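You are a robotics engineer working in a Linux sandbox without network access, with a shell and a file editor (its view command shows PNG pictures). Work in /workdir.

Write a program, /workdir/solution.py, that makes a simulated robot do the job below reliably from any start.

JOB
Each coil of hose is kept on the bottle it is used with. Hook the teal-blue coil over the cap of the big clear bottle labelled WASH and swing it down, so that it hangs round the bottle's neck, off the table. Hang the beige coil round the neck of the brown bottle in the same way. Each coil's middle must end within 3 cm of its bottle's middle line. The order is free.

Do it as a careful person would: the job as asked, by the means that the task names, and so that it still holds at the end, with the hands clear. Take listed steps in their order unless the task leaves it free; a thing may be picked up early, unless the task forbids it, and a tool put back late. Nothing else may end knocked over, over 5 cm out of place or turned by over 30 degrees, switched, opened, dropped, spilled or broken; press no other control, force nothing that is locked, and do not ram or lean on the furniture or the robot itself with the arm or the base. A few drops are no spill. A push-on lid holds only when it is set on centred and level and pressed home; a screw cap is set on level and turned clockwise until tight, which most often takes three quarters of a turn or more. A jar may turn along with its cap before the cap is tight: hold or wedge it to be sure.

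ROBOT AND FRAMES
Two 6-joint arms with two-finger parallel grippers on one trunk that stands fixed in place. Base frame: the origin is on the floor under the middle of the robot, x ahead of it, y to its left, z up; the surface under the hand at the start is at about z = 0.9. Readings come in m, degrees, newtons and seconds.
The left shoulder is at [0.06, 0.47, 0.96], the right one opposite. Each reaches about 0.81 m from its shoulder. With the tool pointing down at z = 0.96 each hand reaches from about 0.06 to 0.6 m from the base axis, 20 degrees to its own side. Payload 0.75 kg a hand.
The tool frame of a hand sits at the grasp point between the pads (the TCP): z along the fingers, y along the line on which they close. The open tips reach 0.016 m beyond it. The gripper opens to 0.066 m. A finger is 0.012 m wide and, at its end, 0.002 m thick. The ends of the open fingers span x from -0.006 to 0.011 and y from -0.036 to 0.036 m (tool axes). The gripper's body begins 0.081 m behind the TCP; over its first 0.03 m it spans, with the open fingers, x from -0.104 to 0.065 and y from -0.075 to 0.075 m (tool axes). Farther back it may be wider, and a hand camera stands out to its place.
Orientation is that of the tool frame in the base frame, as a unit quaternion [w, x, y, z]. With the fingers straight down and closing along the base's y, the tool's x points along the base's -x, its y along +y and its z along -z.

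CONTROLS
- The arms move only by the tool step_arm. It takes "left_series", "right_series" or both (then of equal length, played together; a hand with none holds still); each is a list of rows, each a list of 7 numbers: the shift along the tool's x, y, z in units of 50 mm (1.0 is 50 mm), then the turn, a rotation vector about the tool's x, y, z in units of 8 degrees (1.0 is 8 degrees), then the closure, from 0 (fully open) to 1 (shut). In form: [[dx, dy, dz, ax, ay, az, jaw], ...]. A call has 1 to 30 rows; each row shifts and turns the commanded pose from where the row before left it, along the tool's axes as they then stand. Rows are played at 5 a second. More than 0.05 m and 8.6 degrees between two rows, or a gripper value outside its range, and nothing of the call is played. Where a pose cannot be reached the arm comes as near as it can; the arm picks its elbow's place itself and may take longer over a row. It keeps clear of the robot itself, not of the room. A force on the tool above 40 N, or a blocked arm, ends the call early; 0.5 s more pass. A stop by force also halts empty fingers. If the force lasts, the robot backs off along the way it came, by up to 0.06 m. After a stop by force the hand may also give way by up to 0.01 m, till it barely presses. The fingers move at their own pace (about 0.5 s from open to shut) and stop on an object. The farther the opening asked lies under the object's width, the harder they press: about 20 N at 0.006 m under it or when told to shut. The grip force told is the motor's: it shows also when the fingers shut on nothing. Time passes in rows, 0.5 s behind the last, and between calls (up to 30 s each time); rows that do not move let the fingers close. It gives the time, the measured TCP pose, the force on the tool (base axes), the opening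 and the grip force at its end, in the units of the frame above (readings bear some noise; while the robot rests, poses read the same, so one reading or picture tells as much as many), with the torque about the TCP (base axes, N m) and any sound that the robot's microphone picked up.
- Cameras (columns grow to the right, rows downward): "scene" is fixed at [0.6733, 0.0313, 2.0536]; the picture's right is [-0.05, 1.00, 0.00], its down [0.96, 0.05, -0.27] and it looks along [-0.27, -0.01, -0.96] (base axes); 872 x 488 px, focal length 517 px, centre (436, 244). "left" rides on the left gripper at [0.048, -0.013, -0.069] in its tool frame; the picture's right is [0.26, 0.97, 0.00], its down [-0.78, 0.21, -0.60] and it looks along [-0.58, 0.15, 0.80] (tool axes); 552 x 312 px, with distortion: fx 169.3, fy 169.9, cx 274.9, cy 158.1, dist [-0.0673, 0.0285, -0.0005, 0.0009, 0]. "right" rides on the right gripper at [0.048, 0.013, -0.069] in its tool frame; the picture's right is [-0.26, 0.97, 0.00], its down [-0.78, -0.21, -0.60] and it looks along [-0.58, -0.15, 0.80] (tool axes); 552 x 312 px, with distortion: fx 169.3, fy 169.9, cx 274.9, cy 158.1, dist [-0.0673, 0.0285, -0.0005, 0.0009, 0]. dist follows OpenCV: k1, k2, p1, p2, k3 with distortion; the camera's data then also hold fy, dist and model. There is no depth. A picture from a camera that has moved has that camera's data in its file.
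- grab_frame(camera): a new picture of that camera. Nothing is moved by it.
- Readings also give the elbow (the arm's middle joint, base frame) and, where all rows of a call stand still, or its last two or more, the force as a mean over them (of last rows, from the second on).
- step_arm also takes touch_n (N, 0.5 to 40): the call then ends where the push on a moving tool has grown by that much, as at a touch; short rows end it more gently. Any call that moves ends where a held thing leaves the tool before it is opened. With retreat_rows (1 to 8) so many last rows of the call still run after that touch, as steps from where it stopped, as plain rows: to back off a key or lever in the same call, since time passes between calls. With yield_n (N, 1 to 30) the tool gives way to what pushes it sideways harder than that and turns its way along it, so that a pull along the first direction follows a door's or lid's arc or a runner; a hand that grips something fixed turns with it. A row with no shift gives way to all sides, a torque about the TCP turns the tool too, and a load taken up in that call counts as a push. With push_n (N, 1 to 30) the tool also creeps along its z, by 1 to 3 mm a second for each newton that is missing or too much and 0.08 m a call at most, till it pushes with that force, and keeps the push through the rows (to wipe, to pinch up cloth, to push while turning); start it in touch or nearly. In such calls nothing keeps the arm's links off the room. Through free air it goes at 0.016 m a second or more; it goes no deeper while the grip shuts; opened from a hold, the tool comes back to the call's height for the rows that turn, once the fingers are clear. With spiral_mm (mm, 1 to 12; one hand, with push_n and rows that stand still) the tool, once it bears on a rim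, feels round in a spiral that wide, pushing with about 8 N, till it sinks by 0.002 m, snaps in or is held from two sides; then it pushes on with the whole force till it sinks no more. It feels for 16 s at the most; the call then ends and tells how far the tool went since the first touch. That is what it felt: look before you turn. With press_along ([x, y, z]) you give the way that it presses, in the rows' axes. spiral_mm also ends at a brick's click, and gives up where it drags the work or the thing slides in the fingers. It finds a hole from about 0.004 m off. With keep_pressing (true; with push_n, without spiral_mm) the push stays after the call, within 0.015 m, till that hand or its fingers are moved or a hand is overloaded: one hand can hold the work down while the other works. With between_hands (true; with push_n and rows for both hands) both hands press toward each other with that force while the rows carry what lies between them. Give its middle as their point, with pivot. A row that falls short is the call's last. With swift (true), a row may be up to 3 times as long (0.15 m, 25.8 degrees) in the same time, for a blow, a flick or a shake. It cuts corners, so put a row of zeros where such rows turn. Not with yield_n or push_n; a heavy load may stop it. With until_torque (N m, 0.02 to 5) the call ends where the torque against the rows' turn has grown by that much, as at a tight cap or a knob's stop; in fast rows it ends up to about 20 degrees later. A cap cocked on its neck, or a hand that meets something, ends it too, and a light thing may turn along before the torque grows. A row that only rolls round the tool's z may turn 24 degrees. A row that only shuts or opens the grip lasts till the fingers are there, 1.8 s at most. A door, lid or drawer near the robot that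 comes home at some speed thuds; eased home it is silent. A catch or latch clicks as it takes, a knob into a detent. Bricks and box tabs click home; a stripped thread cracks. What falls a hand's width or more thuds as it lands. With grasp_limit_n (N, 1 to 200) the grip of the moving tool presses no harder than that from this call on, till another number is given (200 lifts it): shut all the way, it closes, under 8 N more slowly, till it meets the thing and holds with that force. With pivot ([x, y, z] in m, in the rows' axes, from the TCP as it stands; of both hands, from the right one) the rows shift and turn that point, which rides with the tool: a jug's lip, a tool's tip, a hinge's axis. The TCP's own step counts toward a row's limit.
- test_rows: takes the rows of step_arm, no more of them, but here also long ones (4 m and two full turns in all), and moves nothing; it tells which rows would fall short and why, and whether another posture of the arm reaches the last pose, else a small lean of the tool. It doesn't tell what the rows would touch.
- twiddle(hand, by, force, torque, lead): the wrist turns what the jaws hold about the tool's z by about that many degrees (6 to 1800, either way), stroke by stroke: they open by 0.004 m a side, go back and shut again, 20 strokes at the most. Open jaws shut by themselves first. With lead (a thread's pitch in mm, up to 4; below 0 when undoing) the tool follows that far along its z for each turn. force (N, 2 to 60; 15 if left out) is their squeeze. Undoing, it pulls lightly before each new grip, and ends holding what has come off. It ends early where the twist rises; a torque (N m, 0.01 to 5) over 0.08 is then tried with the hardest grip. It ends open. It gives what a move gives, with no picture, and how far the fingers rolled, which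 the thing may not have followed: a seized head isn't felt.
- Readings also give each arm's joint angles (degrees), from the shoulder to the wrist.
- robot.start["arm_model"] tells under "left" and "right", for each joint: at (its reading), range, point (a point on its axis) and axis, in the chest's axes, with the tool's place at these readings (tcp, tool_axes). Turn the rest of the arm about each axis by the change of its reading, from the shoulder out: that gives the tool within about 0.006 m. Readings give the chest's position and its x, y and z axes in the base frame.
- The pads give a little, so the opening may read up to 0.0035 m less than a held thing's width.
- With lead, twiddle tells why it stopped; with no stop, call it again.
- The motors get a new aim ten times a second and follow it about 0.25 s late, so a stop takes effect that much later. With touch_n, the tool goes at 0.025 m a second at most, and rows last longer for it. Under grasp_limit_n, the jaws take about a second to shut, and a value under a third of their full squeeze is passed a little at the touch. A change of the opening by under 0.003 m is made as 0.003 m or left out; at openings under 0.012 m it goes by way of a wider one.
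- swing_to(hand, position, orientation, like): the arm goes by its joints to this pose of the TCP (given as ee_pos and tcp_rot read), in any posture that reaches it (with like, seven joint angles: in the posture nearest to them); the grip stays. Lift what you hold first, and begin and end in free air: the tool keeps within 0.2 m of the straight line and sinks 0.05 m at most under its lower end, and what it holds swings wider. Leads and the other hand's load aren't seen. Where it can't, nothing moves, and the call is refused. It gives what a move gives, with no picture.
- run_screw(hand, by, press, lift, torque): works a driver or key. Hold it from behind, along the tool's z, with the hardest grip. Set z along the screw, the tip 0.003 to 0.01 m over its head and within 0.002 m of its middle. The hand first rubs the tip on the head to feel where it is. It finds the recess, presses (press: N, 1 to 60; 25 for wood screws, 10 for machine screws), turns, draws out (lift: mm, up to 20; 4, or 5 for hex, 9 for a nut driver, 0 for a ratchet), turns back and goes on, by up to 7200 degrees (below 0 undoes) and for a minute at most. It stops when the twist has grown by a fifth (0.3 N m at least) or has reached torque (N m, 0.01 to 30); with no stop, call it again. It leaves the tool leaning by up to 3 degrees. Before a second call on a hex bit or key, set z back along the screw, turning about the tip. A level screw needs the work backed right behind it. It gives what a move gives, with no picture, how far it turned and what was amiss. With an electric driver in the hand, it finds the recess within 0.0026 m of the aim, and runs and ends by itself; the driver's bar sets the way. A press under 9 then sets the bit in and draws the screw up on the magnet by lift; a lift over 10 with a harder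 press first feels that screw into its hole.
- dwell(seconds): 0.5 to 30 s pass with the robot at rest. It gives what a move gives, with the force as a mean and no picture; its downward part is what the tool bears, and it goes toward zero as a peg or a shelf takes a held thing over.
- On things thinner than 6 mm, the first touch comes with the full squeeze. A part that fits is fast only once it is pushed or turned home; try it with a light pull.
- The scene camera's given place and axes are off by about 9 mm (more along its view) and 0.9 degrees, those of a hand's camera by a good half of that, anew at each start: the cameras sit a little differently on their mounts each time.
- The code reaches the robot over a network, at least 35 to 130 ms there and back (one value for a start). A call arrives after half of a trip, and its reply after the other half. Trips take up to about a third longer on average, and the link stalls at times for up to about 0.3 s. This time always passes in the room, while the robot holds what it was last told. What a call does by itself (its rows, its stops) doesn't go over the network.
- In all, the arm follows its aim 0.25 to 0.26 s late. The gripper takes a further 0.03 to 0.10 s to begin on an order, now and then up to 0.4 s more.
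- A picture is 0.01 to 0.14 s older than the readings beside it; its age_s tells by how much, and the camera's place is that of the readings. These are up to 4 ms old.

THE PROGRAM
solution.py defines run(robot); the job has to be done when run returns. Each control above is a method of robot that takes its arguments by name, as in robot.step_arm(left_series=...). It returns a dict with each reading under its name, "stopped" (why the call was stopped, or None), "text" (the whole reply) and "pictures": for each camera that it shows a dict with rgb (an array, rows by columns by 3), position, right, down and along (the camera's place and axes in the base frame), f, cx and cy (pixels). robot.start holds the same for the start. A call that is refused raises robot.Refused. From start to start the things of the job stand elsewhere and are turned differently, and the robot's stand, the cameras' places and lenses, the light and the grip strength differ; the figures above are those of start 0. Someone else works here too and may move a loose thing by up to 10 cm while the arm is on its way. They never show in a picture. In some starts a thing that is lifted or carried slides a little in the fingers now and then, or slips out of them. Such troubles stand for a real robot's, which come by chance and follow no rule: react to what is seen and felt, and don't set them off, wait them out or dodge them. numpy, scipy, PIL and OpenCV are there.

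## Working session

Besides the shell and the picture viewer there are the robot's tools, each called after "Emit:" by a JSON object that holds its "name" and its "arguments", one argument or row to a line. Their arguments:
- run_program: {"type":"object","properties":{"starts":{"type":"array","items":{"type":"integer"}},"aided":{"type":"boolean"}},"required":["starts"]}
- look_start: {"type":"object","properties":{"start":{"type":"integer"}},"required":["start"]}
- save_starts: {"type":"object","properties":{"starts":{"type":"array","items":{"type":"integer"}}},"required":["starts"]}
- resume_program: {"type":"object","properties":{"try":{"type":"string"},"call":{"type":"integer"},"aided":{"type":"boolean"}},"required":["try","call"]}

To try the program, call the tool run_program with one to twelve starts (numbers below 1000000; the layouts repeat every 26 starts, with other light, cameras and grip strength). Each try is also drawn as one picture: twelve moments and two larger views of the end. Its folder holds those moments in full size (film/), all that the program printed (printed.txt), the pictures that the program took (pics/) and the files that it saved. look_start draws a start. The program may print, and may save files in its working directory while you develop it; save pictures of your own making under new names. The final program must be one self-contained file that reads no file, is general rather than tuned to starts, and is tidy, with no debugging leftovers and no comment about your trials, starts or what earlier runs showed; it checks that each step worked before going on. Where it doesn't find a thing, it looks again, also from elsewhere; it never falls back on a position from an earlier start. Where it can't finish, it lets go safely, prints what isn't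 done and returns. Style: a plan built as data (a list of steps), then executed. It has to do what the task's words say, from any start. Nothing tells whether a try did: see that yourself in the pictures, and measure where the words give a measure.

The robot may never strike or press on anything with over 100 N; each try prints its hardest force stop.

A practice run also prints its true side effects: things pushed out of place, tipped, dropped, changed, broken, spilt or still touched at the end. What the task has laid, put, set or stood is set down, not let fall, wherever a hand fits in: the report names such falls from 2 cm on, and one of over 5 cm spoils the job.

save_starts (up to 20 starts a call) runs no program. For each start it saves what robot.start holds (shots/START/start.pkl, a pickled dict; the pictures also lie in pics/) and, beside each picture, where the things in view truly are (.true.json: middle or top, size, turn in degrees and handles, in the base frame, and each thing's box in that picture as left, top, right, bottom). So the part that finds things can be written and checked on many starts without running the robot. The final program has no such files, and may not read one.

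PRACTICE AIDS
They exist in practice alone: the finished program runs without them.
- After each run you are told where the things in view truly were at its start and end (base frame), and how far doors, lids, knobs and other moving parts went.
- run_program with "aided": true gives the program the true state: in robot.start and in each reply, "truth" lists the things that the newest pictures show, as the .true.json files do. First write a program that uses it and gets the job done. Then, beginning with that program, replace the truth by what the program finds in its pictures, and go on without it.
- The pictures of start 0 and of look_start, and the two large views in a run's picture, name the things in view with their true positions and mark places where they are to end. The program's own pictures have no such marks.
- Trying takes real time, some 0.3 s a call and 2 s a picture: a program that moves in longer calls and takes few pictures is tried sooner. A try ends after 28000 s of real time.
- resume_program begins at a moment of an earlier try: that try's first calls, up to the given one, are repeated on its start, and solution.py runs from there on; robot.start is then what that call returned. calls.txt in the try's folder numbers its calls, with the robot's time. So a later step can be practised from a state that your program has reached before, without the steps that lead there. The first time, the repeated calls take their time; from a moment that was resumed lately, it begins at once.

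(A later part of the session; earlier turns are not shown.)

View /workdir/runs/020_start1014/film.png

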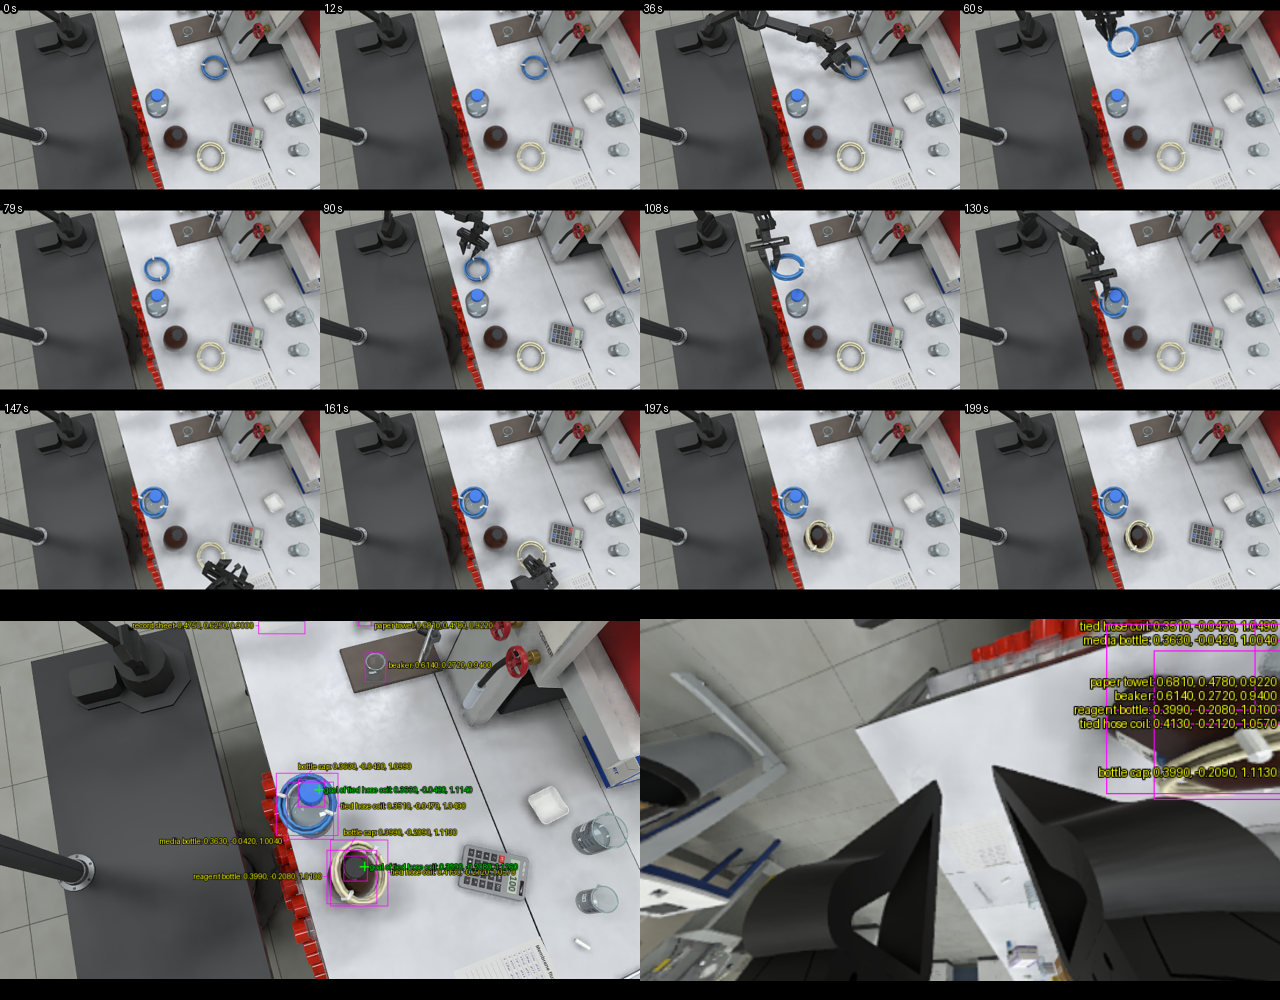

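View /workdir/tmp/ends_020.png

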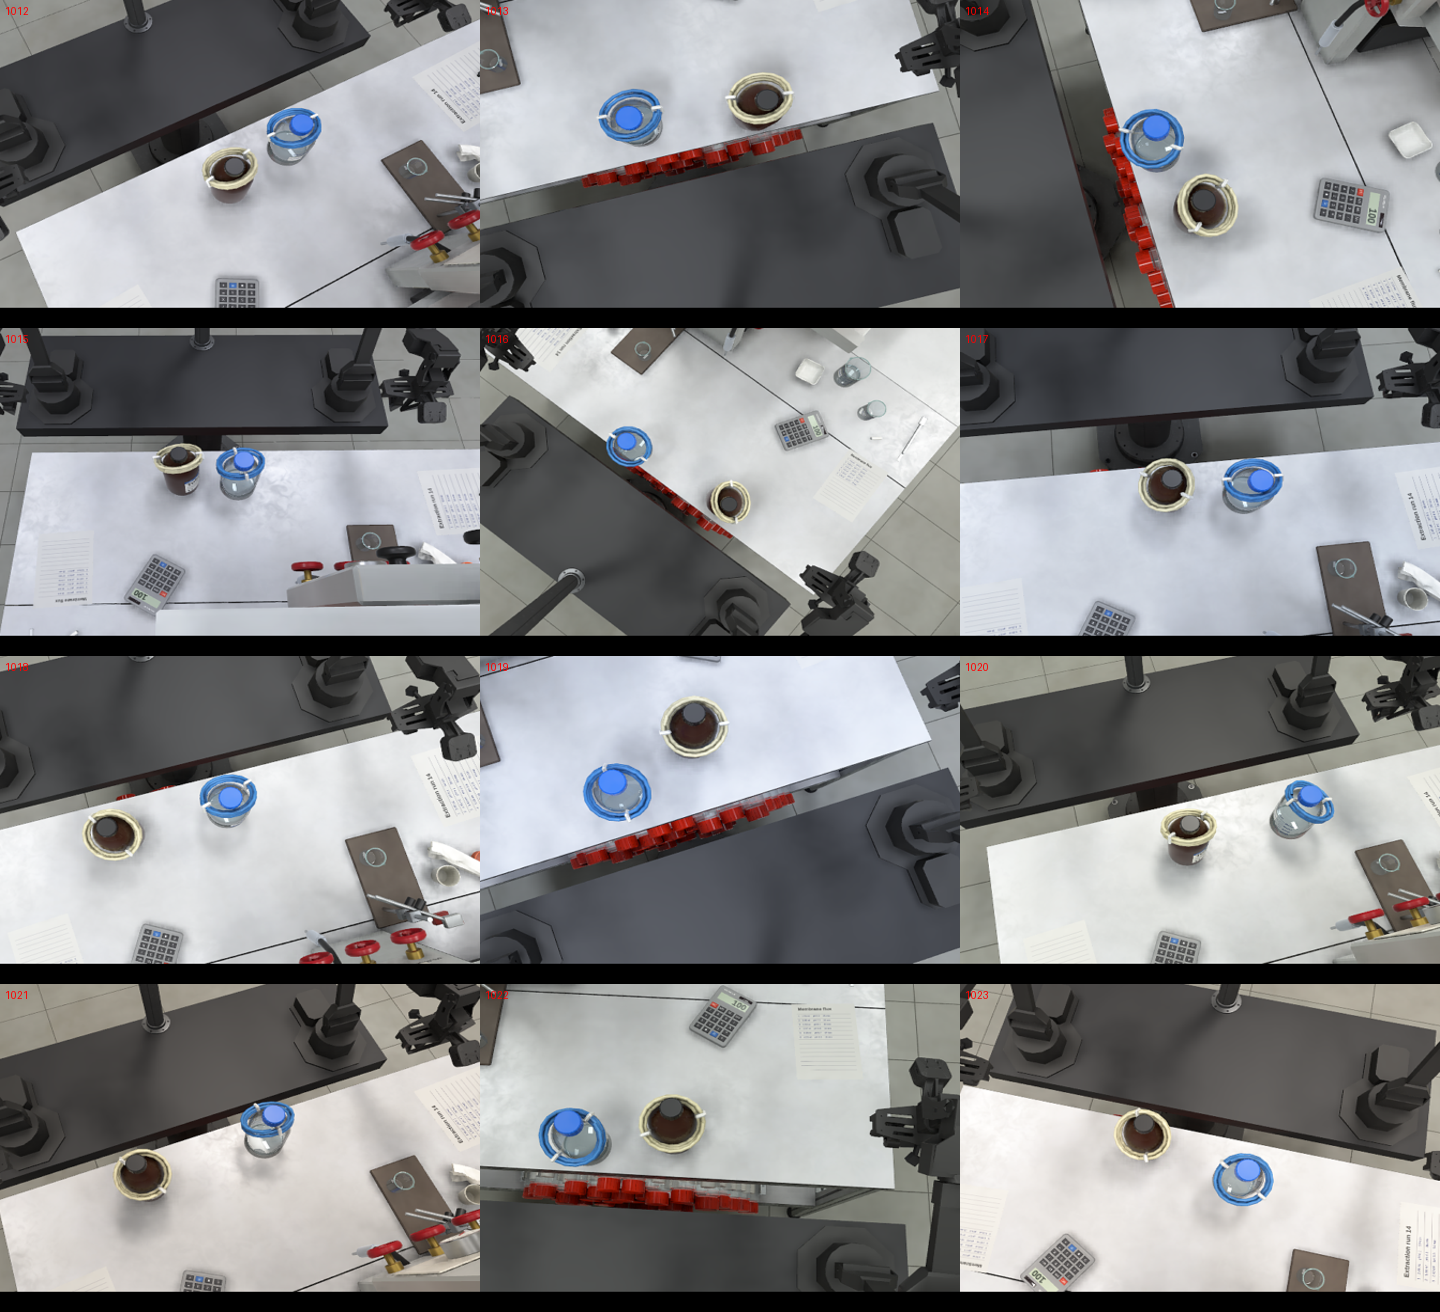

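Emit:
{"name": "run_program", "arguments": {
  "starts": [1024,1025,1026,1027,1028,1029,1030,1031,1032,1033,1034,1035]
}}

```text
start 1024: the program ran to its end; ended at 130 s after 87 calls; force stops 0; side effects: none; picture: runs/021_start1024/film.png
truly, at the start (base frame, m): tied hose coil middle [0.604, 0.156, 0.913], turned -178.0 degrees; media bottle middle [0.301, 0.162, 1.004], turned 109.0 degrees; tied hose coil middle [0.42, -0.26, 0.913], turned -50.0 degrees; reagent bottle middle [0.375, -0.1, 1.01], turned 90.0 degrees; bottle cap middle [0.301, 0.162, 1.099], turned 109.0 degrees; beaker middle [0.564, 0.372, 0.94], turned -150.0 degrees; bottle cap middle [0.375, -0.101, 1.113], turned 90.0 degrees; record sheet middle [0.425, 0.725, 0.9], its own corners [[0.522, 0.879, 0.9], [0.312, 0.868, 0.9], [0.328, 0.571, 0.9], [0.538, 0.582, 0.9]], 100% lying open; note sheet middle [0.62, -0.42, 0.9], its own corners [[0.51, -0.354, 0.9], [0.52, -0.501, 0.9], [0.73, -0.486, 0.9], [0.72, -0.339, 0.9]], 100% lying open; retort stand middle [0.624, 0.402, 1.022], turned -90.0 degrees; upper stand clamp middle [0.704, 0.395, 1.075], slid to -0.0 (shut 0.0, open 0.06); paper towel middle [0.631, 0.578, 0.922], its own corners [[0.578, 0.538, 0.9], [0.584, 0.51, 0.947], [0.691, 0.631, 0.942], [0.686, 0.645, 0.908]], 24% lying open; pen middle [0.4, 0.791, 0.906], turned -170.0 degrees; lower stand clamp middle [0.704, 0.395, 1.025], slid to -0.0 (shut -0.07, open 0.01); sample cup middle [0.655, 0.525, 0.923], turned -90.0 degrees
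truly, at the end (base frame, m): tied hose coil middle [0.288, 0.171, 1.044], turned 134.0 degrees; media bottle middle [0.301, 0.164, 1.004], turned 109.0 degrees; tied hose coil middle [0.389, -0.106, 1.057], turned -108.0 degrees; reagent bottle middle [0.375, -0.1, 1.01], turned 90.0 degrees; bottle cap middle [0.301, 0.164, 1.099], turned 109.0 degrees; beaker middle [0.564, 0.372, 0.94], turned -150.0 degrees; bottle cap middle [0.375, -0.101, 1.113], turned 90.0 degrees; record sheet middle [0.425, 0.725, 0.9], its own corners [[0.522, 0.879, 0.9], [0.312, 0.868, 0.9], [0.328, 0.571, 0.9], [0.538, 0.582, 0.9]], 100% lying open; note sheet middle [0.62, -0.42, 0.9], its own corners [[0.51, -0.354, 0.9], [0.52, -0.501, 0.9], [0.73, -0.486, 0.9], [0.72, -0.339, 0.9]], 100% lying open; retort stand middle [0.624, 0.402, 1.022], turned -90.0 degrees; upper stand clamp middle [0.704, 0.395, 1.075], slid to -0.0 (shut 0.0, open 0.06); paper towel middle [0.631, 0.578, 0.922], its own corners [[0.578, 0.538, 0.9], [0.584, 0.51, 0.947], [0.691, 0.631, 0.942], [0.686, 0.645, 0.908]], 24% lying open; pen middle [0.4, 0.791, 0.906], turned -170.0 degrees; lower stand clamp middle [0.704, 0.395, 1.025], slid to -0.0 (shut -0.07, open 0.01)
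truly, parts that move: upper stand clamp slides from 0 (shut) to 60 (open) mm: -0 at the start, -0 to -0 on the way, -0 at the end; lower stand clamp slides from -70 (shut) to 10 (open) mm: -0 at the start, -0 to -0 on the way, -0 at the end; evaporator valve turns from 0 (shut) to 180 (open) degrees: 180 at the start, 180 to 180 on the way, 180 at the end; coater valve turns from 0 (shut) to 180 (open) degrees: 180 at the start, 180 to 180 on the way, 180 at the end
Done: the teal-blue coil hangs on the WASH bottle, 13 mm from its middle line.
Done: the beige coil hangs on the brown bottle, 14 mm from its middle line.

start 1025: the program ran to its end; ended at 138 s after 97 calls; force stops 0; side effects: none; picture: runs/021_start1025/film.png
truly, at the start (base frame, m): tied hose coil middle [0.651, 0.192, 0.913], turned 175.0 degrees; media bottle middle [0.502, 0.292, 1.004], turned -152.0 degrees; tied hose coil middle [0.58, -0.164, 0.913], turned 97.0 degrees; reagent bottle middle [0.441, 0.012, 1.01], turned -2.0 degrees; bottle cap middle [0.502, 0.292, 1.099], turned -152.0 degrees; beaker middle [0.664, 0.472, 0.94], turned -150.0 degrees
truly, at the end (base frame, m): tied hose coil middle [0.505, 0.279, 1.048], turned -157.0 degrees; media bottle middle [0.502, 0.292, 1.004], turned -152.0 degrees; tied hose coil middle [0.431, 0.015, 1.059], turned 102.0 degrees; reagent bottle middle [0.441, 0.012, 1.01], turned -2.0 degrees; bottle cap middle [0.502, 0.292, 1.099], turned -152.0 degrees; beaker middle [0.664, 0.472, 0.94], turned -150.0 degrees
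truly, parts that move: evaporator valve turns from 0 (shut) to 180 (open) degrees: 180 at the start, 180 to 180 on the way, 180 at the end; purge valve turns from 0 (shut) to 180 (open) degrees: 180 at the start, 180 to 180 on the way, 180 at the end; coater valve turns from 0 (shut) to 180 (open) degrees: 180 at the start, 180 to 180 on the way, 180 at the end; lower stand clamp slides from -70 (shut) to 10 (open) mm: -0 at the start, -0 to -0 on the way, -0 at the end
Done: the teal-blue coil hangs on the WASH bottle, 10 mm from its middle line.
Done: the beige coil hangs on the brown bottle, 11 mm from its middle line.

start 1026: the program ran to its end; ended at 129 s after 85 calls; force stops 0; side effects: none; picture: runs/021_start1026/film.png
truly, at the start (base frame, m): tied hose coil middle [0.522, 0.278, 0.913], turned -173.0 degrees; media bottle middle [0.407, 0.125, 1.004], turned -44.0 degrees; tied hose coil middle [0.524, -0.199, 0.913], turned -180.0 degrees; reagent bottle middle [0.441, -0.051, 1.01], turned 6.0 degrees; bottle cap middle [0.407, 0.125, 1.099], turned -44.0 degrees; record sheet middle [0.525, 0.725, 0.9], its own corners [[0.622, 0.879, 0.9], [0.412, 0.868, 0.9], [0.428, 0.571, 0.9], [0.638, 0.582, 0.9]], 100% lying open; beaker middle [0.664, 0.372, 0.94], turned -150.0 degrees; bottle cap middle [0.44, -0.051, 1.113], turned 6.0 degrees
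truly, at the end (base frame, m): tied hose coil middle [0.393, 0.118, 1.046], turned -115.0 degrees; media bottle middle [0.406, 0.125, 1.004], turned -44.0 degrees; tied hose coil middle [0.428, -0.046, 1.057], turned 124.0 degrees; reagent bottle middle [0.441, -0.051, 1.01], turned 6.0 degrees; bottle cap middle [0.406, 0.125, 1.099], turned -44.0 degrees; record sheet middle [0.525, 0.725, 0.9], its own corners [[0.622, 0.879, 0.9], [0.412, 0.868, 0.9], [0.428, 0.571, 0.9], [0.638, 0.582, 0.9]], 100% lying open; beaker middle [0.664, 0.372, 0.94], turned -150.0 degrees; bottle cap middle [0.44, -0.051, 1.113], turned 6.0 degrees
truly, parts that move: purge valve turns from 0 (shut) to 180 (open) degrees: 180 at the start, 180 to 180 on the way, 180 at the end; upper stand clamp slides from 0 (shut) to 60 (open) mm: -0 at the start, -0 to -0 on the way, -0 at the end; evaporator valve turns from 0 (shut) to 180 (open) degrees: 180 at the start, 180 to 180 on the way, 180 at the end; lower stand clamp slides from -70 (shut) to 10 (open) mm: -0 at the start, -0 to -0 on the way, -0 at the end
Done: the teal-blue coil hangs on the WASH bottle, 13 mm from its middle line.
Done: the beige coil hangs on the brown bottle, 15 mm from its middle line.

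start 1027: the program ran to its end; ended at 119 s after 81 calls; force stops 0; side effects: none; picture: runs/021_start1027/film.png
truly, at the start (base frame, m): tied hose coil middle [0.557, 0.148, 0.913], turned 8.0 degrees; media bottle middle [0.315, 0.204, 1.004], turned -29.0 degrees; tied hose coil middle [0.476, -0.236, 0.913], turned -151.0 degrees; reagent bottle middle [0.317, -0.075, 1.01], turned 179.0 degrees; bottle cap middle [0.315, 0.204, 1.099], turned -29.0 degrees; beaker middle [0.564, 0.372, 0.94], turned -150.0 degrees; record sheet middle [0.425, 0.725, 0.9], its own corners [[0.522, 0.879, 0.9], [0.312, 0.868, 0.9], [0.328, 0.571, 0.9], [0.538, 0.582, 0.9]], 100% lying open; bottle cap middle [0.318, -0.075, 1.113], turned 179.0 degrees; note sheet middle [0.62, -0.42, 0.9], its own corners [[0.51, -0.354, 0.9], [0.52, -0.501, 0.9], [0.73, -0.486, 0.9], [0.72, -0.339, 0.9]], 100% lying open; retort stand middle [0.624, 0.402, 1.022], turned -90.0 degrees; upper stand clamp middle [0.704, 0.395, 1.075], slid to -0.0 (shut 0.0, open 0.06); pen middle [0.4, 0.791, 0.906], turned -170.0 degrees; paper towel middle [0.631, 0.578, 0.922], its own corners [[0.578, 0.538, 0.9], [0.584, 0.51, 0.947], [0.691, 0.631, 0.942], [0.686, 0.645, 0.908]], 24% lying open; sample cup middle [0.655, 0.525, 0.923], turned -90.0 degrees; lower stand clamp middle [0.704, 0.395, 1.025], slid to -0.0 (shut -0.07, open 0.01)
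truly, at the end (base frame, m): tied hose coil middle [0.303, 0.203, 1.044], turned -4.0 degrees; media bottle middle [0.315, 0.203, 1.004], turned -29.0 degrees; tied hose coil middle [0.314, -0.074, 1.054], turned 166.0 degrees; reagent bottle middle [0.321, -0.074, 1.01], turned 178.0 degrees; bottle cap middle [0.315, 0.203, 1.099], turned -29.0 degrees; beaker middle [0.564, 0.372, 0.94], turned -150.0 degrees; record sheet middle [0.425, 0.725, 0.9], its own corners [[0.522, 0.879, 0.9], [0.312, 0.868, 0.9], [0.328, 0.571, 0.9], [0.538, 0.582, 0.9]], 100% lying open; bottle cap middle [0.322, -0.074, 1.113], turned 178.0 degrees; retort stand middle [0.624, 0.402, 1.022], turned -90.0 degrees; note sheet middle [0.62, -0.42, 0.9], its own corners [[0.51, -0.354, 0.9], [0.52, -0.501, 0.9], [0.73, -0.486, 0.9], [0.72, -0.339, 0.9]], 100% lying open; pen middle [0.4, 0.791, 0.906], turned -170.0 degrees; upper stand clamp middle [0.704, 0.395, 1.075], slid to -0.0 (shut 0.0, open 0.06); paper towel middle [0.631, 0.578, 0.922], its own corners [[0.578, 0.538, 0.9], [0.584, 0.51, 0.947], [0.691, 0.631, 0.942], [0.686, 0.645, 0.908]], 24% lying open; sample cup middle [0.655, 0.525, 0.923], turned -90.0 degrees; lower stand clamp middle [0.704, 0.395, 1.025], slid to -0.0 (shut -0.07, open 0.01)
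truly, parts that move: upper stand clamp slides from 0 (shut) to 60 (open) mm: -0 at the start, -0 to -0 on the way, -0 at the end; lower stand clamp slides from -70 (shut) to 10 (open) mm: -0 at the start, -0 to -0 on the way, -0 at the end; purge valve turns from 0 (shut) to 180 (open) degrees: 180 at the start, 180 to 180 on the way, 180 at the end; evaporator valve turns from 0 (shut) to 180 (open) degrees: 180 at the start, 180 to 180 on the way, 180 at the end; coater valve turns from 0 (shut) to 180 (open) degrees: 180 at the start, 180 to 180 on the way, 180 at the end
Done: the teal-blue coil hangs on the WASH bottle, 13 mm from its middle line.
Done: the beige coil hangs on the brown bottle, 7 mm from its middle line.

start 1028: the program ran to its end; ended at 135 s after 92 calls; force stops 0; side effects: none; picture: runs/021_start1028/film.png
truly, at the start (base frame, m): tied hose coil middle [0.566, 0.132, 0.913], turned -173.0 degrees; media bottle middle [0.375, 0.159, 1.004], turned -178.0 degrees; tied hose coil middle [0.469, -0.238, 0.913], turned 150.0 degrees; reagent bottle middle [0.478, -0.036, 1.01], turned 29.0 degrees; bottle cap middle [0.375, 0.159, 1.099], turned -178.0 degrees; beaker middle [0.614, 0.372, 0.94], turned -150.0 degrees; record sheet middle [0.475, 0.725, 0.9], its own corners [[0.572, 0.879, 0.9], [0.362, 0.868, 0.9], [0.378, 0.571, 0.9], [0.588, 0.582, 0.9]], 100% lying open; pen middle [0.45, 0.791, 0.906], turned -170.0 degrees
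truly, at the end (base frame, m): tied hose coil middle [0.362, 0.157, 1.044], turned -151.0 degrees; media bottle middle [0.374, 0.157, 1.004], turned -179.0 degrees; tied hose coil middle [0.463, -0.029, 1.057], turned 89.0 degrees; reagent bottle middle [0.476, -0.035, 1.01], turned 29.0 degrees; bottle cap middle [0.374, 0.157, 1.099], turned -179.0 degrees; beaker middle [0.614, 0.372, 0.94], turned -150.0 degrees; record sheet middle [0.475, 0.725, 0.9], its own corners [[0.572, 0.879, 0.9], [0.362, 0.868, 0.9], [0.378, 0.571, 0.9], [0.588, 0.582, 0.9]], 100% lying open; pen middle [0.45, 0.791, 0.906], turned -170.0 degrees
truly, parts that move: upper stand clamp slides from 0 (shut) to 60 (open) mm: -0 at the start, -0 to -0 on the way, -0 at the end; lower stand clamp slides from -70 (shut) to 10 (open) mm: -0 at the start, -0 to -0 on the way, -0 at the end
Done: the teal-blue coil hangs on the WASH bottle, 12 mm from its middle line.
Done: the beige coil hangs on the brown bottle, 11 mm from its middle line.

start 1029: the program crashed; ended at 51 s after 43 calls; force stops 0; side effects: tied hose coil is still touched; picture: runs/021_start1029/film.png
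truly, at the start (base frame, m): tied hose coil middle [0.63, 0.138, 0.913], turned -6.0 degrees; media bottle middle [0.459, 0.033, 1.004], turned 30.0 degrees; tied hose coil middle [0.464, -0.316, 0.913], turned -33.0 degrees; reagent bottle middle [0.458, -0.141, 1.01], turned -11.0 degrees; bottle cap middle [0.457, -0.141, 1.113], turned -11.0 degrees; record sheet middle [0.475, 0.675, 0.9], its own corners [[0.572, 0.829, 0.9], [0.362, 0.818, 0.9], [0.378, 0.521, 0.9], [0.588, 0.532, 0.9]], 100% lying open; pen middle [0.45, 0.741, 0.906], turned -170.0 degrees; beaker middle [0.614, 0.322, 0.94], turned -150.0 degrees
truly, at the end (base frame, m): tied hose coil middle [0.547, 0.111, 1.214], turned 8.0 degrees; media bottle middle [0.459, 0.033, 1.004], turned 30.0 degrees; tied hose coil middle [0.464, -0.316, 0.913], turned -33.0 degrees; reagent bottle middle [0.458, -0.141, 1.01], turned -11.0 degrees; bottle cap middle [0.459, 0.033, 1.099], turned 30.0 degrees; evaporator valve middle [0.727, 0.135, 1.318], turned to 180.0 degrees (shut 0.0, open 180.0); purge valve middle [0.727, 0.207, 1.318], turned to 180.0 degrees (shut 0.0, open 180.0); coater valve middle [0.727, 0.063, 1.318], turned to 180.0 degrees (shut 0.0, open 180.0); beaker middle [0.614, 0.322, 0.94], turned -150.0 degrees; bottle cap middle [0.457, -0.141, 1.113], turned -11.0 degrees; upper stand clamp middle [0.754, 0.345, 1.075], slid to -0.0 (shut 0.0, open 0.06); lower stand clamp middle [0.754, 0.345, 1.025], slid to -0.0 (shut -0.07, open 0.01); retort stand middle [0.674, 0.352, 1.022], turned -90.0 degrees; sample cup middle [0.705, 0.475, 0.923], turned -90.0 degrees
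truly, parts that move: upper stand clamp slides from 0 (shut) to 60 (open) mm: -0 at the start, -0 to -0 on the way, -0 at the end; purge valve turns from 0 (shut) to 180 (open) degrees: 180 at the start, 180 to 180 on the way, 180 at the end; lower stand clamp slides from -70 (shut) to 10 (open) mm: -0 at the start, -0 to -0 on the way, -0 at the end; evaporator valve turns from 0 (shut) to 180 (open) degrees: 180 at the start, 180 to 180 on the way, 180 at the end; coater valve turns from 0 (shut) to 180 (open) degrees: 180 at the start, 180 to 180 on the way, 180 at the end; gas panel inlet valve turns from 0 (shut) to 180 (open) degrees: 180 at the start, 180 to 180 on the way, 180 at the end; gas panel regulator turns from 0 (shut) to 270 (open) degrees: 0 at the start, 0 to 0 on the way, 0 at the end
poise: the left arm finds no clear way
poise: the left arm finds no clear way
poise: the left arm finds no clear way
poise: the left arm finds no clear way
Traceback (most recent call last):
  File "solution.py", line 1463, in run
    execute(job, make_plan(), robot.Refused)
    ~~~~~~~^^^^^^^^^^^^^^^^^^^^^^^^^^^^^^^^^
  File "solution.py", line 1451, in execute
    step.action(job, step.coil, step.bottle)
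    ~~~~~~~~~~~^^^^^^^^^^^^^^^^^^^^^^^^^^^^^
  File "solution.py", line 1401, in lay_down
    berth = choose_berth(self.room, self.grasp, bottle)
  File "solution.py", line 1138, in choose_berth
    skirt = berths.carry(ring_points(0.075, 12))
  File "solution.py", line 83, in carry
    return points @ np.swapaxes(self.R, -1, -2) + self.p[..., None, :]
           ~~~~~~~~~~~~~~~~~~~~~~~~~~~~~~~~~~~~~^~~~~~~~~~~~~~~~~~~~~~
ValueError: operands could not be broadcast together with shapes (0,12,3) (1,0)

start 1030: the program ran to its end; ended at 130 s after 80 calls; force stops 0; side effects: none; picture: runs/021_start1030/film.png
truly, at the start (base frame, m): tied hose coil middle [0.612, 0.183, 0.913], turned -41.0 degrees; media bottle middle [0.348, 0.135, 1.004], turned 32.0 degrees; tied hose coil middle [0.357, -0.211, 0.913], turned 140.0 degrees; reagent bottle middle [0.318, -0.04, 1.01], turned 118.0 degrees; bottle cap middle [0.348, 0.135, 1.099], turned 32.0 degrees; beaker middle [0.564, 0.372, 0.94], turned -150.0 degrees; record sheet middle [0.425, 0.725, 0.9], its own corners [[0.522, 0.879, 0.9], [0.312, 0.868, 0.9], [0.328, 0.571, 0.9], [0.538, 0.582, 0.9]], 100% lying open; note sheet middle [0.62, -0.42, 0.9], its own corners [[0.51, -0.354, 0.9], [0.52, -0.501, 0.9], [0.73, -0.486, 0.9], [0.72, -0.339, 0.9]], 100% lying open; retort stand middle [0.624, 0.402, 1.022], turned -90.0 degrees; pen middle [0.4, 0.791, 0.906], turned -170.0 degrees; upper stand clamp middle [0.704, 0.395, 1.075], slid to -0.0 (shut 0.0, open 0.06); paper towel middle [0.631, 0.578, 0.922], its own corners [[0.578, 0.538, 0.9], [0.584, 0.51, 0.947], [0.691, 0.631, 0.942], [0.686, 0.645, 0.908]], 24% lying open; sample cup middle [0.655, 0.525, 0.923], turned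 -90.0 degrees; bottle cap middle [0.318, -0.041, 1.113], turned 118.0 degrees; lower stand clamp middle [0.704, 0.395, 1.025], slid to -0.0 (shut -0.07, open 0.01)
truly, at the end (base frame, m): tied hose coil middle [0.334, 0.129, 1.046], turned -73.0 degrees; media bottle middle [0.348, 0.131, 1.004], turned 30.0 degrees; tied hose coil middle [0.311, -0.03, 1.058], turned 22.0 degrees; reagent bottle middle [0.318, -0.04, 1.01], turned 118.0 degrees; bottle cap middle [0.348, 0.131, 1.099], turned 30.0 degrees; beaker middle [0.564, 0.372, 0.94], turned -150.0 degrees; record sheet middle [0.425, 0.725, 0.9], its own corners [[0.522, 0.879, 0.9], [0.312, 0.868, 0.9], [0.328, 0.571, 0.9], [0.538, 0.582, 0.9]], 100% lying open; note sheet middle [0.62, -0.42, 0.9], its own corners [[0.51, -0.354, 0.9], [0.52, -0.501, 0.9], [0.73, -0.486, 0.9], [0.72, -0.339, 0.9]], 100% lying open; retort stand middle [0.624, 0.402, 1.022], turned -90.0 degrees; pen middle [0.4, 0.791, 0.906], turned -170.0 degrees; upper stand clamp middle [0.704, 0.395, 1.075], slid to -0.0 (shut 0.0, open 0.06); bottle cap middle [0.318, -0.041, 1.113], turned 118.0 degrees; lower stand clamp middle [0.704, 0.395, 1.025], slid to -0.0 (shut -0.07, open 0.01)
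truly, parts that move: upper stand clamp slides from 0 (shut) to 60 (open) mm: -0 at the start, -0 to -0 on the way, -0 at the end; lower stand clamp slides from -70 (shut) to 10 (open) mm: -0 at the start, -0 to -0 on the way, -0 at the end; evaporator valve turns from 0 (shut) to 180 (open) degrees: 180 at the start, 180 to 180 on the way, 180 at the end; coater valve turns from 0 (shut) to 180 (open) degrees: 180 at the start, 180 to 180 on the way, 180 at the end
Done: the teal-blue coil hangs on the WASH bottle, 14 mm from its middle line.
Done: the beige coil hangs on the brown bottle, 12 mm from its middle line.

start 1031: the program ran to its end; ended at 168 s after 112 calls; force stops 0; side effects: none; picture: runs/021_start1031/film.png
truly, at the start (base frame, m): tied hose coil middle [0.565, -0.037, 0.913], turned 50.0 degrees; media bottle middle [0.376, 0.017, 1.004], turned -167.0 degrees; tied hose coil middle [0.55, -0.27, 0.913], turned -90.0 degrees; reagent bottle middle [0.394, -0.271, 1.01], turned -53.0 degrees; bottle cap middle [0.394, -0.27, 1.113], turned -53.0 degrees; record sheet middle [0.475, 0.625, 0.9], its own corners [[0.572, 0.779, 0.9], [0.362, 0.768, 0.9], [0.378, 0.471, 0.9], [0.588, 0.482, 0.9]], 100% lying open; beaker middle [0.614, 0.272, 0.94], turned -150.0 degrees; paper towel middle [0.681, 0.478, 0.922], its own corners [[0.628, 0.438, 0.9], [0.634, 0.41, 0.947], [0.741, 0.531, 0.942], [0.736, 0.545, 0.908]], 24% lying open
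truly, at the end (base frame, m): tied hose coil middle [0.386, 0.007, 1.046], turned 84.0 degrees; media bottle middle [0.376, 0.017, 1.004], turned -167.0 degrees; tied hose coil middle [0.411, -0.277, 1.057], turned -45.0 degrees; reagent bottle middle [0.397, -0.271, 1.01], turned -55.0 degrees; bottle cap middle [0.397, -0.27, 1.113], turned -55.0 degrees; record sheet middle [0.475, 0.625, 0.9], its own corners [[0.572, 0.779, 0.9], [0.362, 0.768, 0.9], [0.378, 0.471, 0.9], [0.588, 0.482, 0.9]], 100% lying open; beaker middle [0.614, 0.272, 0.94], turned -150.0 degrees; paper towel middle [0.681, 0.478, 0.922], its own corners [[0.628, 0.438, 0.9], [0.634, 0.41, 0.947], [0.741, 0.531, 0.942], [0.736, 0.545, 0.908]], 24% lying open
truly, parts that move: coater valve turns from 0 (shut) to 180 (open) degrees: 180 at the start, 180 to 180 on the way, 180 at the end
Done: the teal-blue coil hangs on the WASH bottle, 14 mm from its middle line.
Done: the beige coil hangs on the brown bottle, 14 mm from its middle line.

start 1032: the program ran to its end; ended at 139 s after 92 calls; force stops 0; side effects: none; picture: runs/021_start1032/film.png
truly, at the start (base frame, m): tied hose coil middle [0.514, 0.073, 0.913], turned -100.0 degrees; media bottle middle [0.352, 0.099, 1.004], turned -75.0 degrees; tied hose coil middle [0.375, -0.214, 0.913], turned -63.0 degrees; reagent bottle middle [0.37, -0.07, 1.01], turned -90.0 degrees; beaker middle [0.564, 0.372, 0.94], turned -150.0 degrees; bottle cap middle [0.352, 0.099, 1.099], turned -75.0 degrees; record sheet middle [0.425, 0.725, 0.9], its own corners [[0.522, 0.879, 0.9], [0.312, 0.868, 0.9], [0.328, 0.571, 0.9], [0.538, 0.582, 0.9]], 100% lying open; bottle cap middle [0.37, -0.069,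 1.113], turned -90.0 degrees; note sheet middle [0.62, -0.42, 0.9], its own corners [[0.51, -0.354, 0.9], [0.52, -0.501, 0.9], [0.73, -0.486, 0.9], [0.72, -0.339, 0.9]], 100% lying open; retort stand middle [0.624, 0.402, 1.022], turned -90.0 degrees; upper stand clamp middle [0.704, 0.395, 1.075], slid to -0.0 (shut 0.0, open 0.06); pen middle [0.4, 0.791, 0.906], turned -170.0 degrees; paper towel middle [0.631, 0.578, 0.922], its own corners [[0.578, 0.538, 0.9], [0.584, 0.51, 0.947], [0.691, 0.631, 0.942], [0.686, 0.645, 0.908]], 24% lying open; sample cup middle [0.655, 0.525, 0.923], turned -90.0 degrees; lower stand clamp middle [0.704, 0.395, 1.025], slid to -0.0 (shut -0.07, open 0.01)
truly, at the end (base frame, m): tied hose coil middle [0.337, 0.093, 1.044], turned -60.0 degrees; media bottle middle [0.35, 0.099, 1.004], turned -75.0 degrees; tied hose coil middle [0.383, -0.073, 1.058], turned -121.0 degrees; reagent bottle middle [0.37, -0.07, 1.01], turned -90.0 degrees; beaker middle [0.564, 0.372, 0.94], turned -150.0 degrees; bottle cap middle [0.35, 0.099, 1.099], turned -75.0 degrees; bottle cap middle [0.37, -0.069, 1.113], turned -90.0 degrees; note sheet middle [0.62, -0.42, 0.9], its own corners [[0.51, -0.354, 0.9], [0.52, -0.501, 0.9], [0.73, -0.486, 0.9], [0.72, -0.339, 0.9]], 100% lying open; retort stand middle [0.624, 0.402, 1.022], turned -90.0 degrees
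truly, parts that move: upper stand clamp slides from 0 (shut) to 60 (open) mm: -0 at the start, -0 to -0 on the way, -0 at the end; lower stand clamp slides from -70 (shut) to 10 (open) mm: -0 at the start, -0 to -0 on the way, -0 at the end
Done: the teal-blue coil hangs on the WASH bottle, 14 mm from its middle line.
Done: the beige coil hangs on the brown bottle, 14 mm from its middle line.

start 1033: the program ran to its end; ended at 113 s after 77 calls; force stops 0; side effects: none; picture: runs/021_start1033/film.png
truly, at the start (base frame, m): tied hose coil middle [0.528, 0.195, 0.913], turned 83.0 degrees; media bottle middle [0.297, 0.112, 1.004], turned 7.0 degrees; tied hose coil middle [0.395, -0.247, 0.913], turned 95.0 degrees; reagent bottle middle [0.298, -0.057, 1.01], turned -163.0 degrees; beaker middle [0.564, 0.372, 0.94], turned -150.0 degrees; bottle cap middle [0.297, 0.112, 1.099], turned 7.0 degrees; record sheet middle [0.425, 0.725, 0.9], its own corners [[0.522, 0.879, 0.9], [0.312, 0.868, 0.9], [0.328, 0.571, 0.9], [0.538, 0.582, 0.9]], 100% lying open; note sheet middle [0.62, -0.42, 0.9], its own corners [[0.51, -0.354, 0.9], [0.52, -0.501, 0.9], [0.73, -0.486, 0.9], [0.72, -0.339, 0.9]], 100% lying open; retort stand middle [0.624, 0.402, 1.022], turned -90.0 degrees; bottle cap middle [0.299, -0.057, 1.113], turned -163.0 degrees; upper stand clamp middle [0.704, 0.395, 1.075], slid to -0.0 (shut 0.0, open 0.06); paper towel middle [0.631, 0.578, 0.922], its own corners [[0.578, 0.538, 0.9], [0.584, 0.51, 0.947], [0.691, 0.631, 0.942], [0.686, 0.645, 0.908]], 24% lying open; pen middle [0.4, 0.791, 0.906], turned -170.0 degrees; sample cup middle [0.655, 0.525, 0.923], turned -90.0 degrees; lower stand clamp middle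 [0.704, 0.395, 1.025], slid to -0.0 (shut -0.07, open 0.01)
truly, at the end (base frame, m): tied hose coil middle [0.279, 0.116, 1.048], turned 48.0 degrees; media bottle middle [0.294, 0.112, 1.004], turned 7.0 degrees; tied hose coil middle [0.283, -0.059, 1.056], turned 52.0 degrees; reagent bottle middle [0.298, -0.057, 1.01], turned -163.0 degrees; beaker middle [0.564, 0.372, 0.94], turned -150.0 degrees; bottle cap middle [0.294, 0.112, 1.099], turned 7.0 degrees; record sheet middle [0.425, 0.725, 0.9], its own corners [[0.522, 0.879, 0.9], [0.312, 0.868, 0.9], [0.328, 0.571, 0.9], [0.538, 0.582, 0.9]], 100% lying open; note sheet middle [0.62, -0.42, 0.9], its own corners [[0.51, -0.354, 0.9], [0.52, -0.501, 0.9], [0.73, -0.486, 0.9], [0.72, -0.339, 0.9]], 100% lying open; bottle cap middle [0.299, -0.057, 1.113], turned -163.0 degrees; retort stand middle [0.624, 0.402, 1.022], turned -90.0 degrees; pen middle [0.4, 0.791, 0.906], turned -170.0 degrees
truly, parts that move: upper stand clamp slides from 0 (shut) to 60 (open) mm: -0 at the start, -0 to -0 on the way, -0 at the end; lower stand clamp slides from -70 (shut) to 10 (open) mm: -0 at the start, -0 to -0 on the way, -0 at the end
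Done: the teal-blue coil hangs on the WASH bottle, 16 mm from its middle line.
Done: the beige coil hangs on the brown bottle, 10 mm from its middle line.

start 1034: the program ran to its end; ended at 144 s after 94 calls; force stops 0; side effects: none; picture: runs/021_start1034/film.png
truly, at the start (base frame, m): tied hose coil middle [0.573, 0.111, 0.913], turned -172.0 degrees; media bottle middle [0.366, 0.039, 1.004], turned -30.0 degrees; tied hose coil middle [0.518, -0.283, 0.913], turned 24.0 degrees; reagent bottle middle [0.346, -0.119, 1.01], turned -25.0 degrees; bottle cap middle [0.345, -0.119, 1.113], turned -25.0 degrees; record sheet middle [0.475, 0.675, 0.9], its own corners [[0.572, 0.829, 0.9], [0.362, 0.818, 0.9], [0.378, 0.521, 0.9], [0.588, 0.532, 0.9]], 100% lying open; pen middle [0.45, 0.741, 0.906], turned -170.0 degrees; beaker middle [0.614, 0.322, 0.94], turned -150.0 degrees; bottle cap middle [0.366, 0.039, 1.099], turned -30.0 degrees
truly, at the end (base frame, m): tied hose coil middle [0.352, 0.044, 1.044], turned 164.0 degrees; media bottle middle [0.362, 0.038, 1.004], turned -36.0 degrees; tied hose coil middle [0.343, -0.106, 1.058], turned 29.0 degrees; reagent bottle middle [0.346, -0.119, 1.01], turned -25.0 degrees; bottle cap middle [0.345, -0.119, 1.113], turned -25.0 degrees; record sheet middle [0.475, 0.675, 0.9], its own corners [[0.572, 0.829, 0.9], [0.362, 0.818, 0.9], [0.378, 0.521, 0.9], [0.588, 0.532, 0.9]], 100% lying open; pen middle [0.45, 0.741, 0.906], turned -170.0 degrees; beaker middle [0.614, 0.322, 0.94], turned -150.0 degrees; bottle cap middle [0.362, 0.038, 1.099], turned -36.0 degrees
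truly, parts that move: evaporator valve turns from 0 (shut) to 180 (open) degrees: 180 at the start, 180 to 180 on the way, 180 at the end; coater valve turns from 0 (shut) to 180 (open) degrees: 180 at the start, 180 to 180 on the way, 180 at the end; purge valve turns from 0 (shut) to 180 (open) degrees: 180 at the start, 180 to 180 on the way, 180 at the end; upper stand clamp slides from 0 (shut) to 60 (open) mm: -0 at the start, -0 to -0 on the way, -0 at the end; lower stand clamp slides from -70 (shut) to 10 (open) mm: -0 at the start, -0 to -0 on the way, -0 at the end
Done: the teal-blue coil hangs on the WASH bottle, 13 mm from its middle line.
Done: the beige coil hangs on the brown bottle, 12 mm from its middle line.

start 1035: the program ran to its end; ended at 143 s after 100 calls; force stops 0; side effects: none; picture: runs/021_start1035/film.png
truly, at the start (base frame, m): tied hose coil middle [0.393, 0.182, 0.913], turned 8.0 degrees; media bottle middle [0.381, 0.022, 1.004], turned 99.0 degrees; tied hose coil middle [0.502, -0.252, 0.913], turned -174.0 degrees; reagent bottle middle [0.336, -0.17, 1.01], turned 41.0 degrees; bottle cap middle [0.335, -0.17, 1.113], turned 41.0 degrees; beaker middle [0.564, 0.372, 0.94], turned -150.0 degrees; record sheet middle [0.425, 0.725, 0.9], its own corners [[0.522, 0.879, 0.9], [0.312, 0.868, 0.9], [0.328, 0.571, 0.9], [0.538, 0.582, 0.9]], 100% lying open; note sheet middle [0.62, -0.42, 0.9], its own corners [[0.51, -0.354, 0.9], [0.52, -0.501, 0.9], [0.73, -0.486, 0.9], [0.72, -0.339, 0.9]], 100% lying open; retort stand middle [0.624, 0.402, 1.022], turned -90.0 degrees; upper stand clamp middle [0.704, 0.395, 1.075], slid to -0.0 (shut 0.0, open 0.06); pen middle [0.4, 0.791, 0.906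], turned -170.0 degrees; paper towel middle [0.631, 0.578, 0.922], its own corners [[0.578, 0.538, 0.9], [0.584, 0.51, 0.947], [0.691, 0.631, 0.942], [0.686, 0.645, 0.908]], 24% lying open; sample cup middle [0.655, 0.525, 0.923], turned -90.0 degrees; lower stand clamp middle [0.704, 0.395, 1.025], slid to -0.0 (shut -0.07, open 0.01)
truly, at the end (base frame, m): tied hose coil middle [0.396, 0.024, 1.049], turned 58.0 degrees; media bottle middle [0.381, 0.022, 1.004], turned 99.0 degrees; tied hose coil middle [0.348, -0.171, 1.058], turned -119.0 degrees; reagent bottle middle [0.336, -0.17, 1.01], turned 41.0 degrees; bottle cap middle [0.335, -0.17, 1.113], turned 41.0 degrees; note sheet middle [0.62, -0.42, 0.9], its own corners [[0.51, -0.354, 0.9], [0.52, -0.501, 0.9], [0.73, -0.486, 0.9], [0.72, -0.339, 0.9]], 100% lying open; retort stand middle [0.624, 0.402, 1.022], turned -90.0 degrees; lower stand clamp middle [0.704, 0.395, 1.025], slid to -0.0 (shut -0.07, open 0.01)
truly, parts that move: upper stand clamp slides from 0 (shut) to 60 (open) mm: -0 at the start, -0 to -0 on the way, -0 at the end; lower stand clamp slides from -70 (shut) to 10 (open) mm: -0 at the start, -0 to -0 on the way, -0 at the end
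Done: the teal-blue coil hangs on the WASH bottle, 12 mm from its middle line.
Done: the beige coil hangs on the brown bottle, 13 mm from its middle line.
```

Emit:
{"name": "run_program", "arguments": {
  "starts": [1036,1037]
}}

```text
start 1036: the program ran to its end; ended at 125 s after 91 calls; force stops 0; side effects: none; picture: runs/022_start1036/film.png
truly, at the start (base frame, m): tied hose coil middle [0.555, 0.169, 0.913], turned -64.0 degrees; media bottle middle [0.367, 0.135, 1.004], turned 2.0 degrees; tied hose coil middle [0.499, -0.21, 0.913], turned -6.0 degrees; reagent bottle middle [0.461, -0.062, 1.01], turned -37.0 degrees; bottle cap middle [0.367, 0.135, 1.099], turned 2.0 degrees; beaker middle [0.614, 0.422, 0.94], turned -150.0 degrees; record sheet middle [0.475, 0.775, 0.9], its own corners [[0.572, 0.929, 0.9], [0.362, 0.918, 0.9], [0.378, 0.621, 0.9], [0.588, 0.632, 0.9]], 100% lying open; bottle cap middle [0.46, -0.062, 1.113], turned -37.0 degrees
truly, at the end (base frame, m): tied hose coil middle [0.353, 0.134, 1.048], turned -43.0 degrees; media bottle middle [0.367, 0.132, 1.004], turned 1.0 degrees; tied hose coil middle [0.447, -0.056, 1.058], turned -65.0 degrees; reagent bottle middle [0.461, -0.062, 1.01], turned -37.0 degrees; bottle cap middle [0.367, 0.132, 1.099], turned 1.0 degrees; bottle cap middle [0.46, -0.062, 1.113], turned -37.0 degrees
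truly, parts that move: coater valve turns from 0 (shut) to 180 (open) degrees: 180 at the start, 180 to 180 on the way, 180 at the end; upper stand clamp slides from 0 (shut) to 60 (open) mm: -0 at the start, -0 to -0 on the way, -0 at the end; lower stand clamp slides from -70 (shut) to 10 (open) mm: -0 at the start, -0 to -0 on the way, -0 at the end
Done: the teal-blue coil hangs on the WASH bottle, 14 mm from its middle line.
Done: the beige coil hangs on the brown bottle, 15 mm from its middle line.

start 1037: the program ran to its end; ended at 124 s after 82 calls; force stops 0; side effects: none; picture: runs/022_start1037/film.png
truly, at the start (base frame, m): tied hose coil middle [0.661, 0.157, 0.913], turned 3.0 degrees; media bottle middle [0.421, 0.105, 1.004], turned -178.0 degrees; tied hose coil middle [0.524, -0.298, 0.913], turned -44.0 degrees; reagent bottle middle [0.558, -0.131, 1.01], turned 62.0 degrees; bottle cap middle [0.421, 0.105, 1.099], turned -178.0 degrees; record sheet middle [0.525, 0.675, 0.9], its own corners [[0.622, 0.829, 0.9], [0.412, 0.818, 0.9], [0.428, 0.521, 0.9], [0.638, 0.532, 0.9]], 100% lying open; pen middle [0.5, 0.741, 0.906], turned -170.0 degrees; bottle cap middle [0.558, -0.132, 1.113], turned 62.0 degrees
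truly, at the end (base frame, m): tied hose coil middle [0.406, 0.101, 1.044], turned -19.0 degrees; media bottle middle [0.418, 0.105, 1.004], turned -176.0 degrees; tied hose coil middle [0.545, -0.124, 1.057], turned -105.0 degrees; reagent bottle middle [0.558, -0.131, 1.01], turned 62.0 degrees; bottle cap middle [0.418, 0.105, 1.099], turned -176.0 degrees; record sheet middle [0.525, 0.675, 0.9], its own corners [[0.622, 0.829, 0.9], [0.412, 0.818, 0.9], [0.428, 0.521, 0.9], [0.638, 0.532, 0.9]], 100% lying open; pen middle [0.5, 0.741, 0.906], turned -170.0 degrees; bottle cap middle [0.558, -0.132, 1.113], turned 62.0 degrees
truly, parts that move: evaporator valve turns from 0 (shut) to 180 (open) degrees: 180 at the start, 180 to 180 on the way, 180 at the end; coater valve turns from 0 (shut) to 180 (open) degrees: 180 at the start, 180 to 180 on the way, 180 at the end; upper stand clamp slides from 0 (shut) to 60 (open) mm: -0 at the start, -0 to -0 on the way, -0 at the end; lower stand clamp slides from -70 (shut) to 10 (open) mm: -0 at the start, -0 to -0 on the way, -0 at the end
Done: the teal-blue coil hangs on the WASH bottle, 14 mm from its middle line.
Done: the beige coil hangs on the brown bottle, 14 mm from its middle line.
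```

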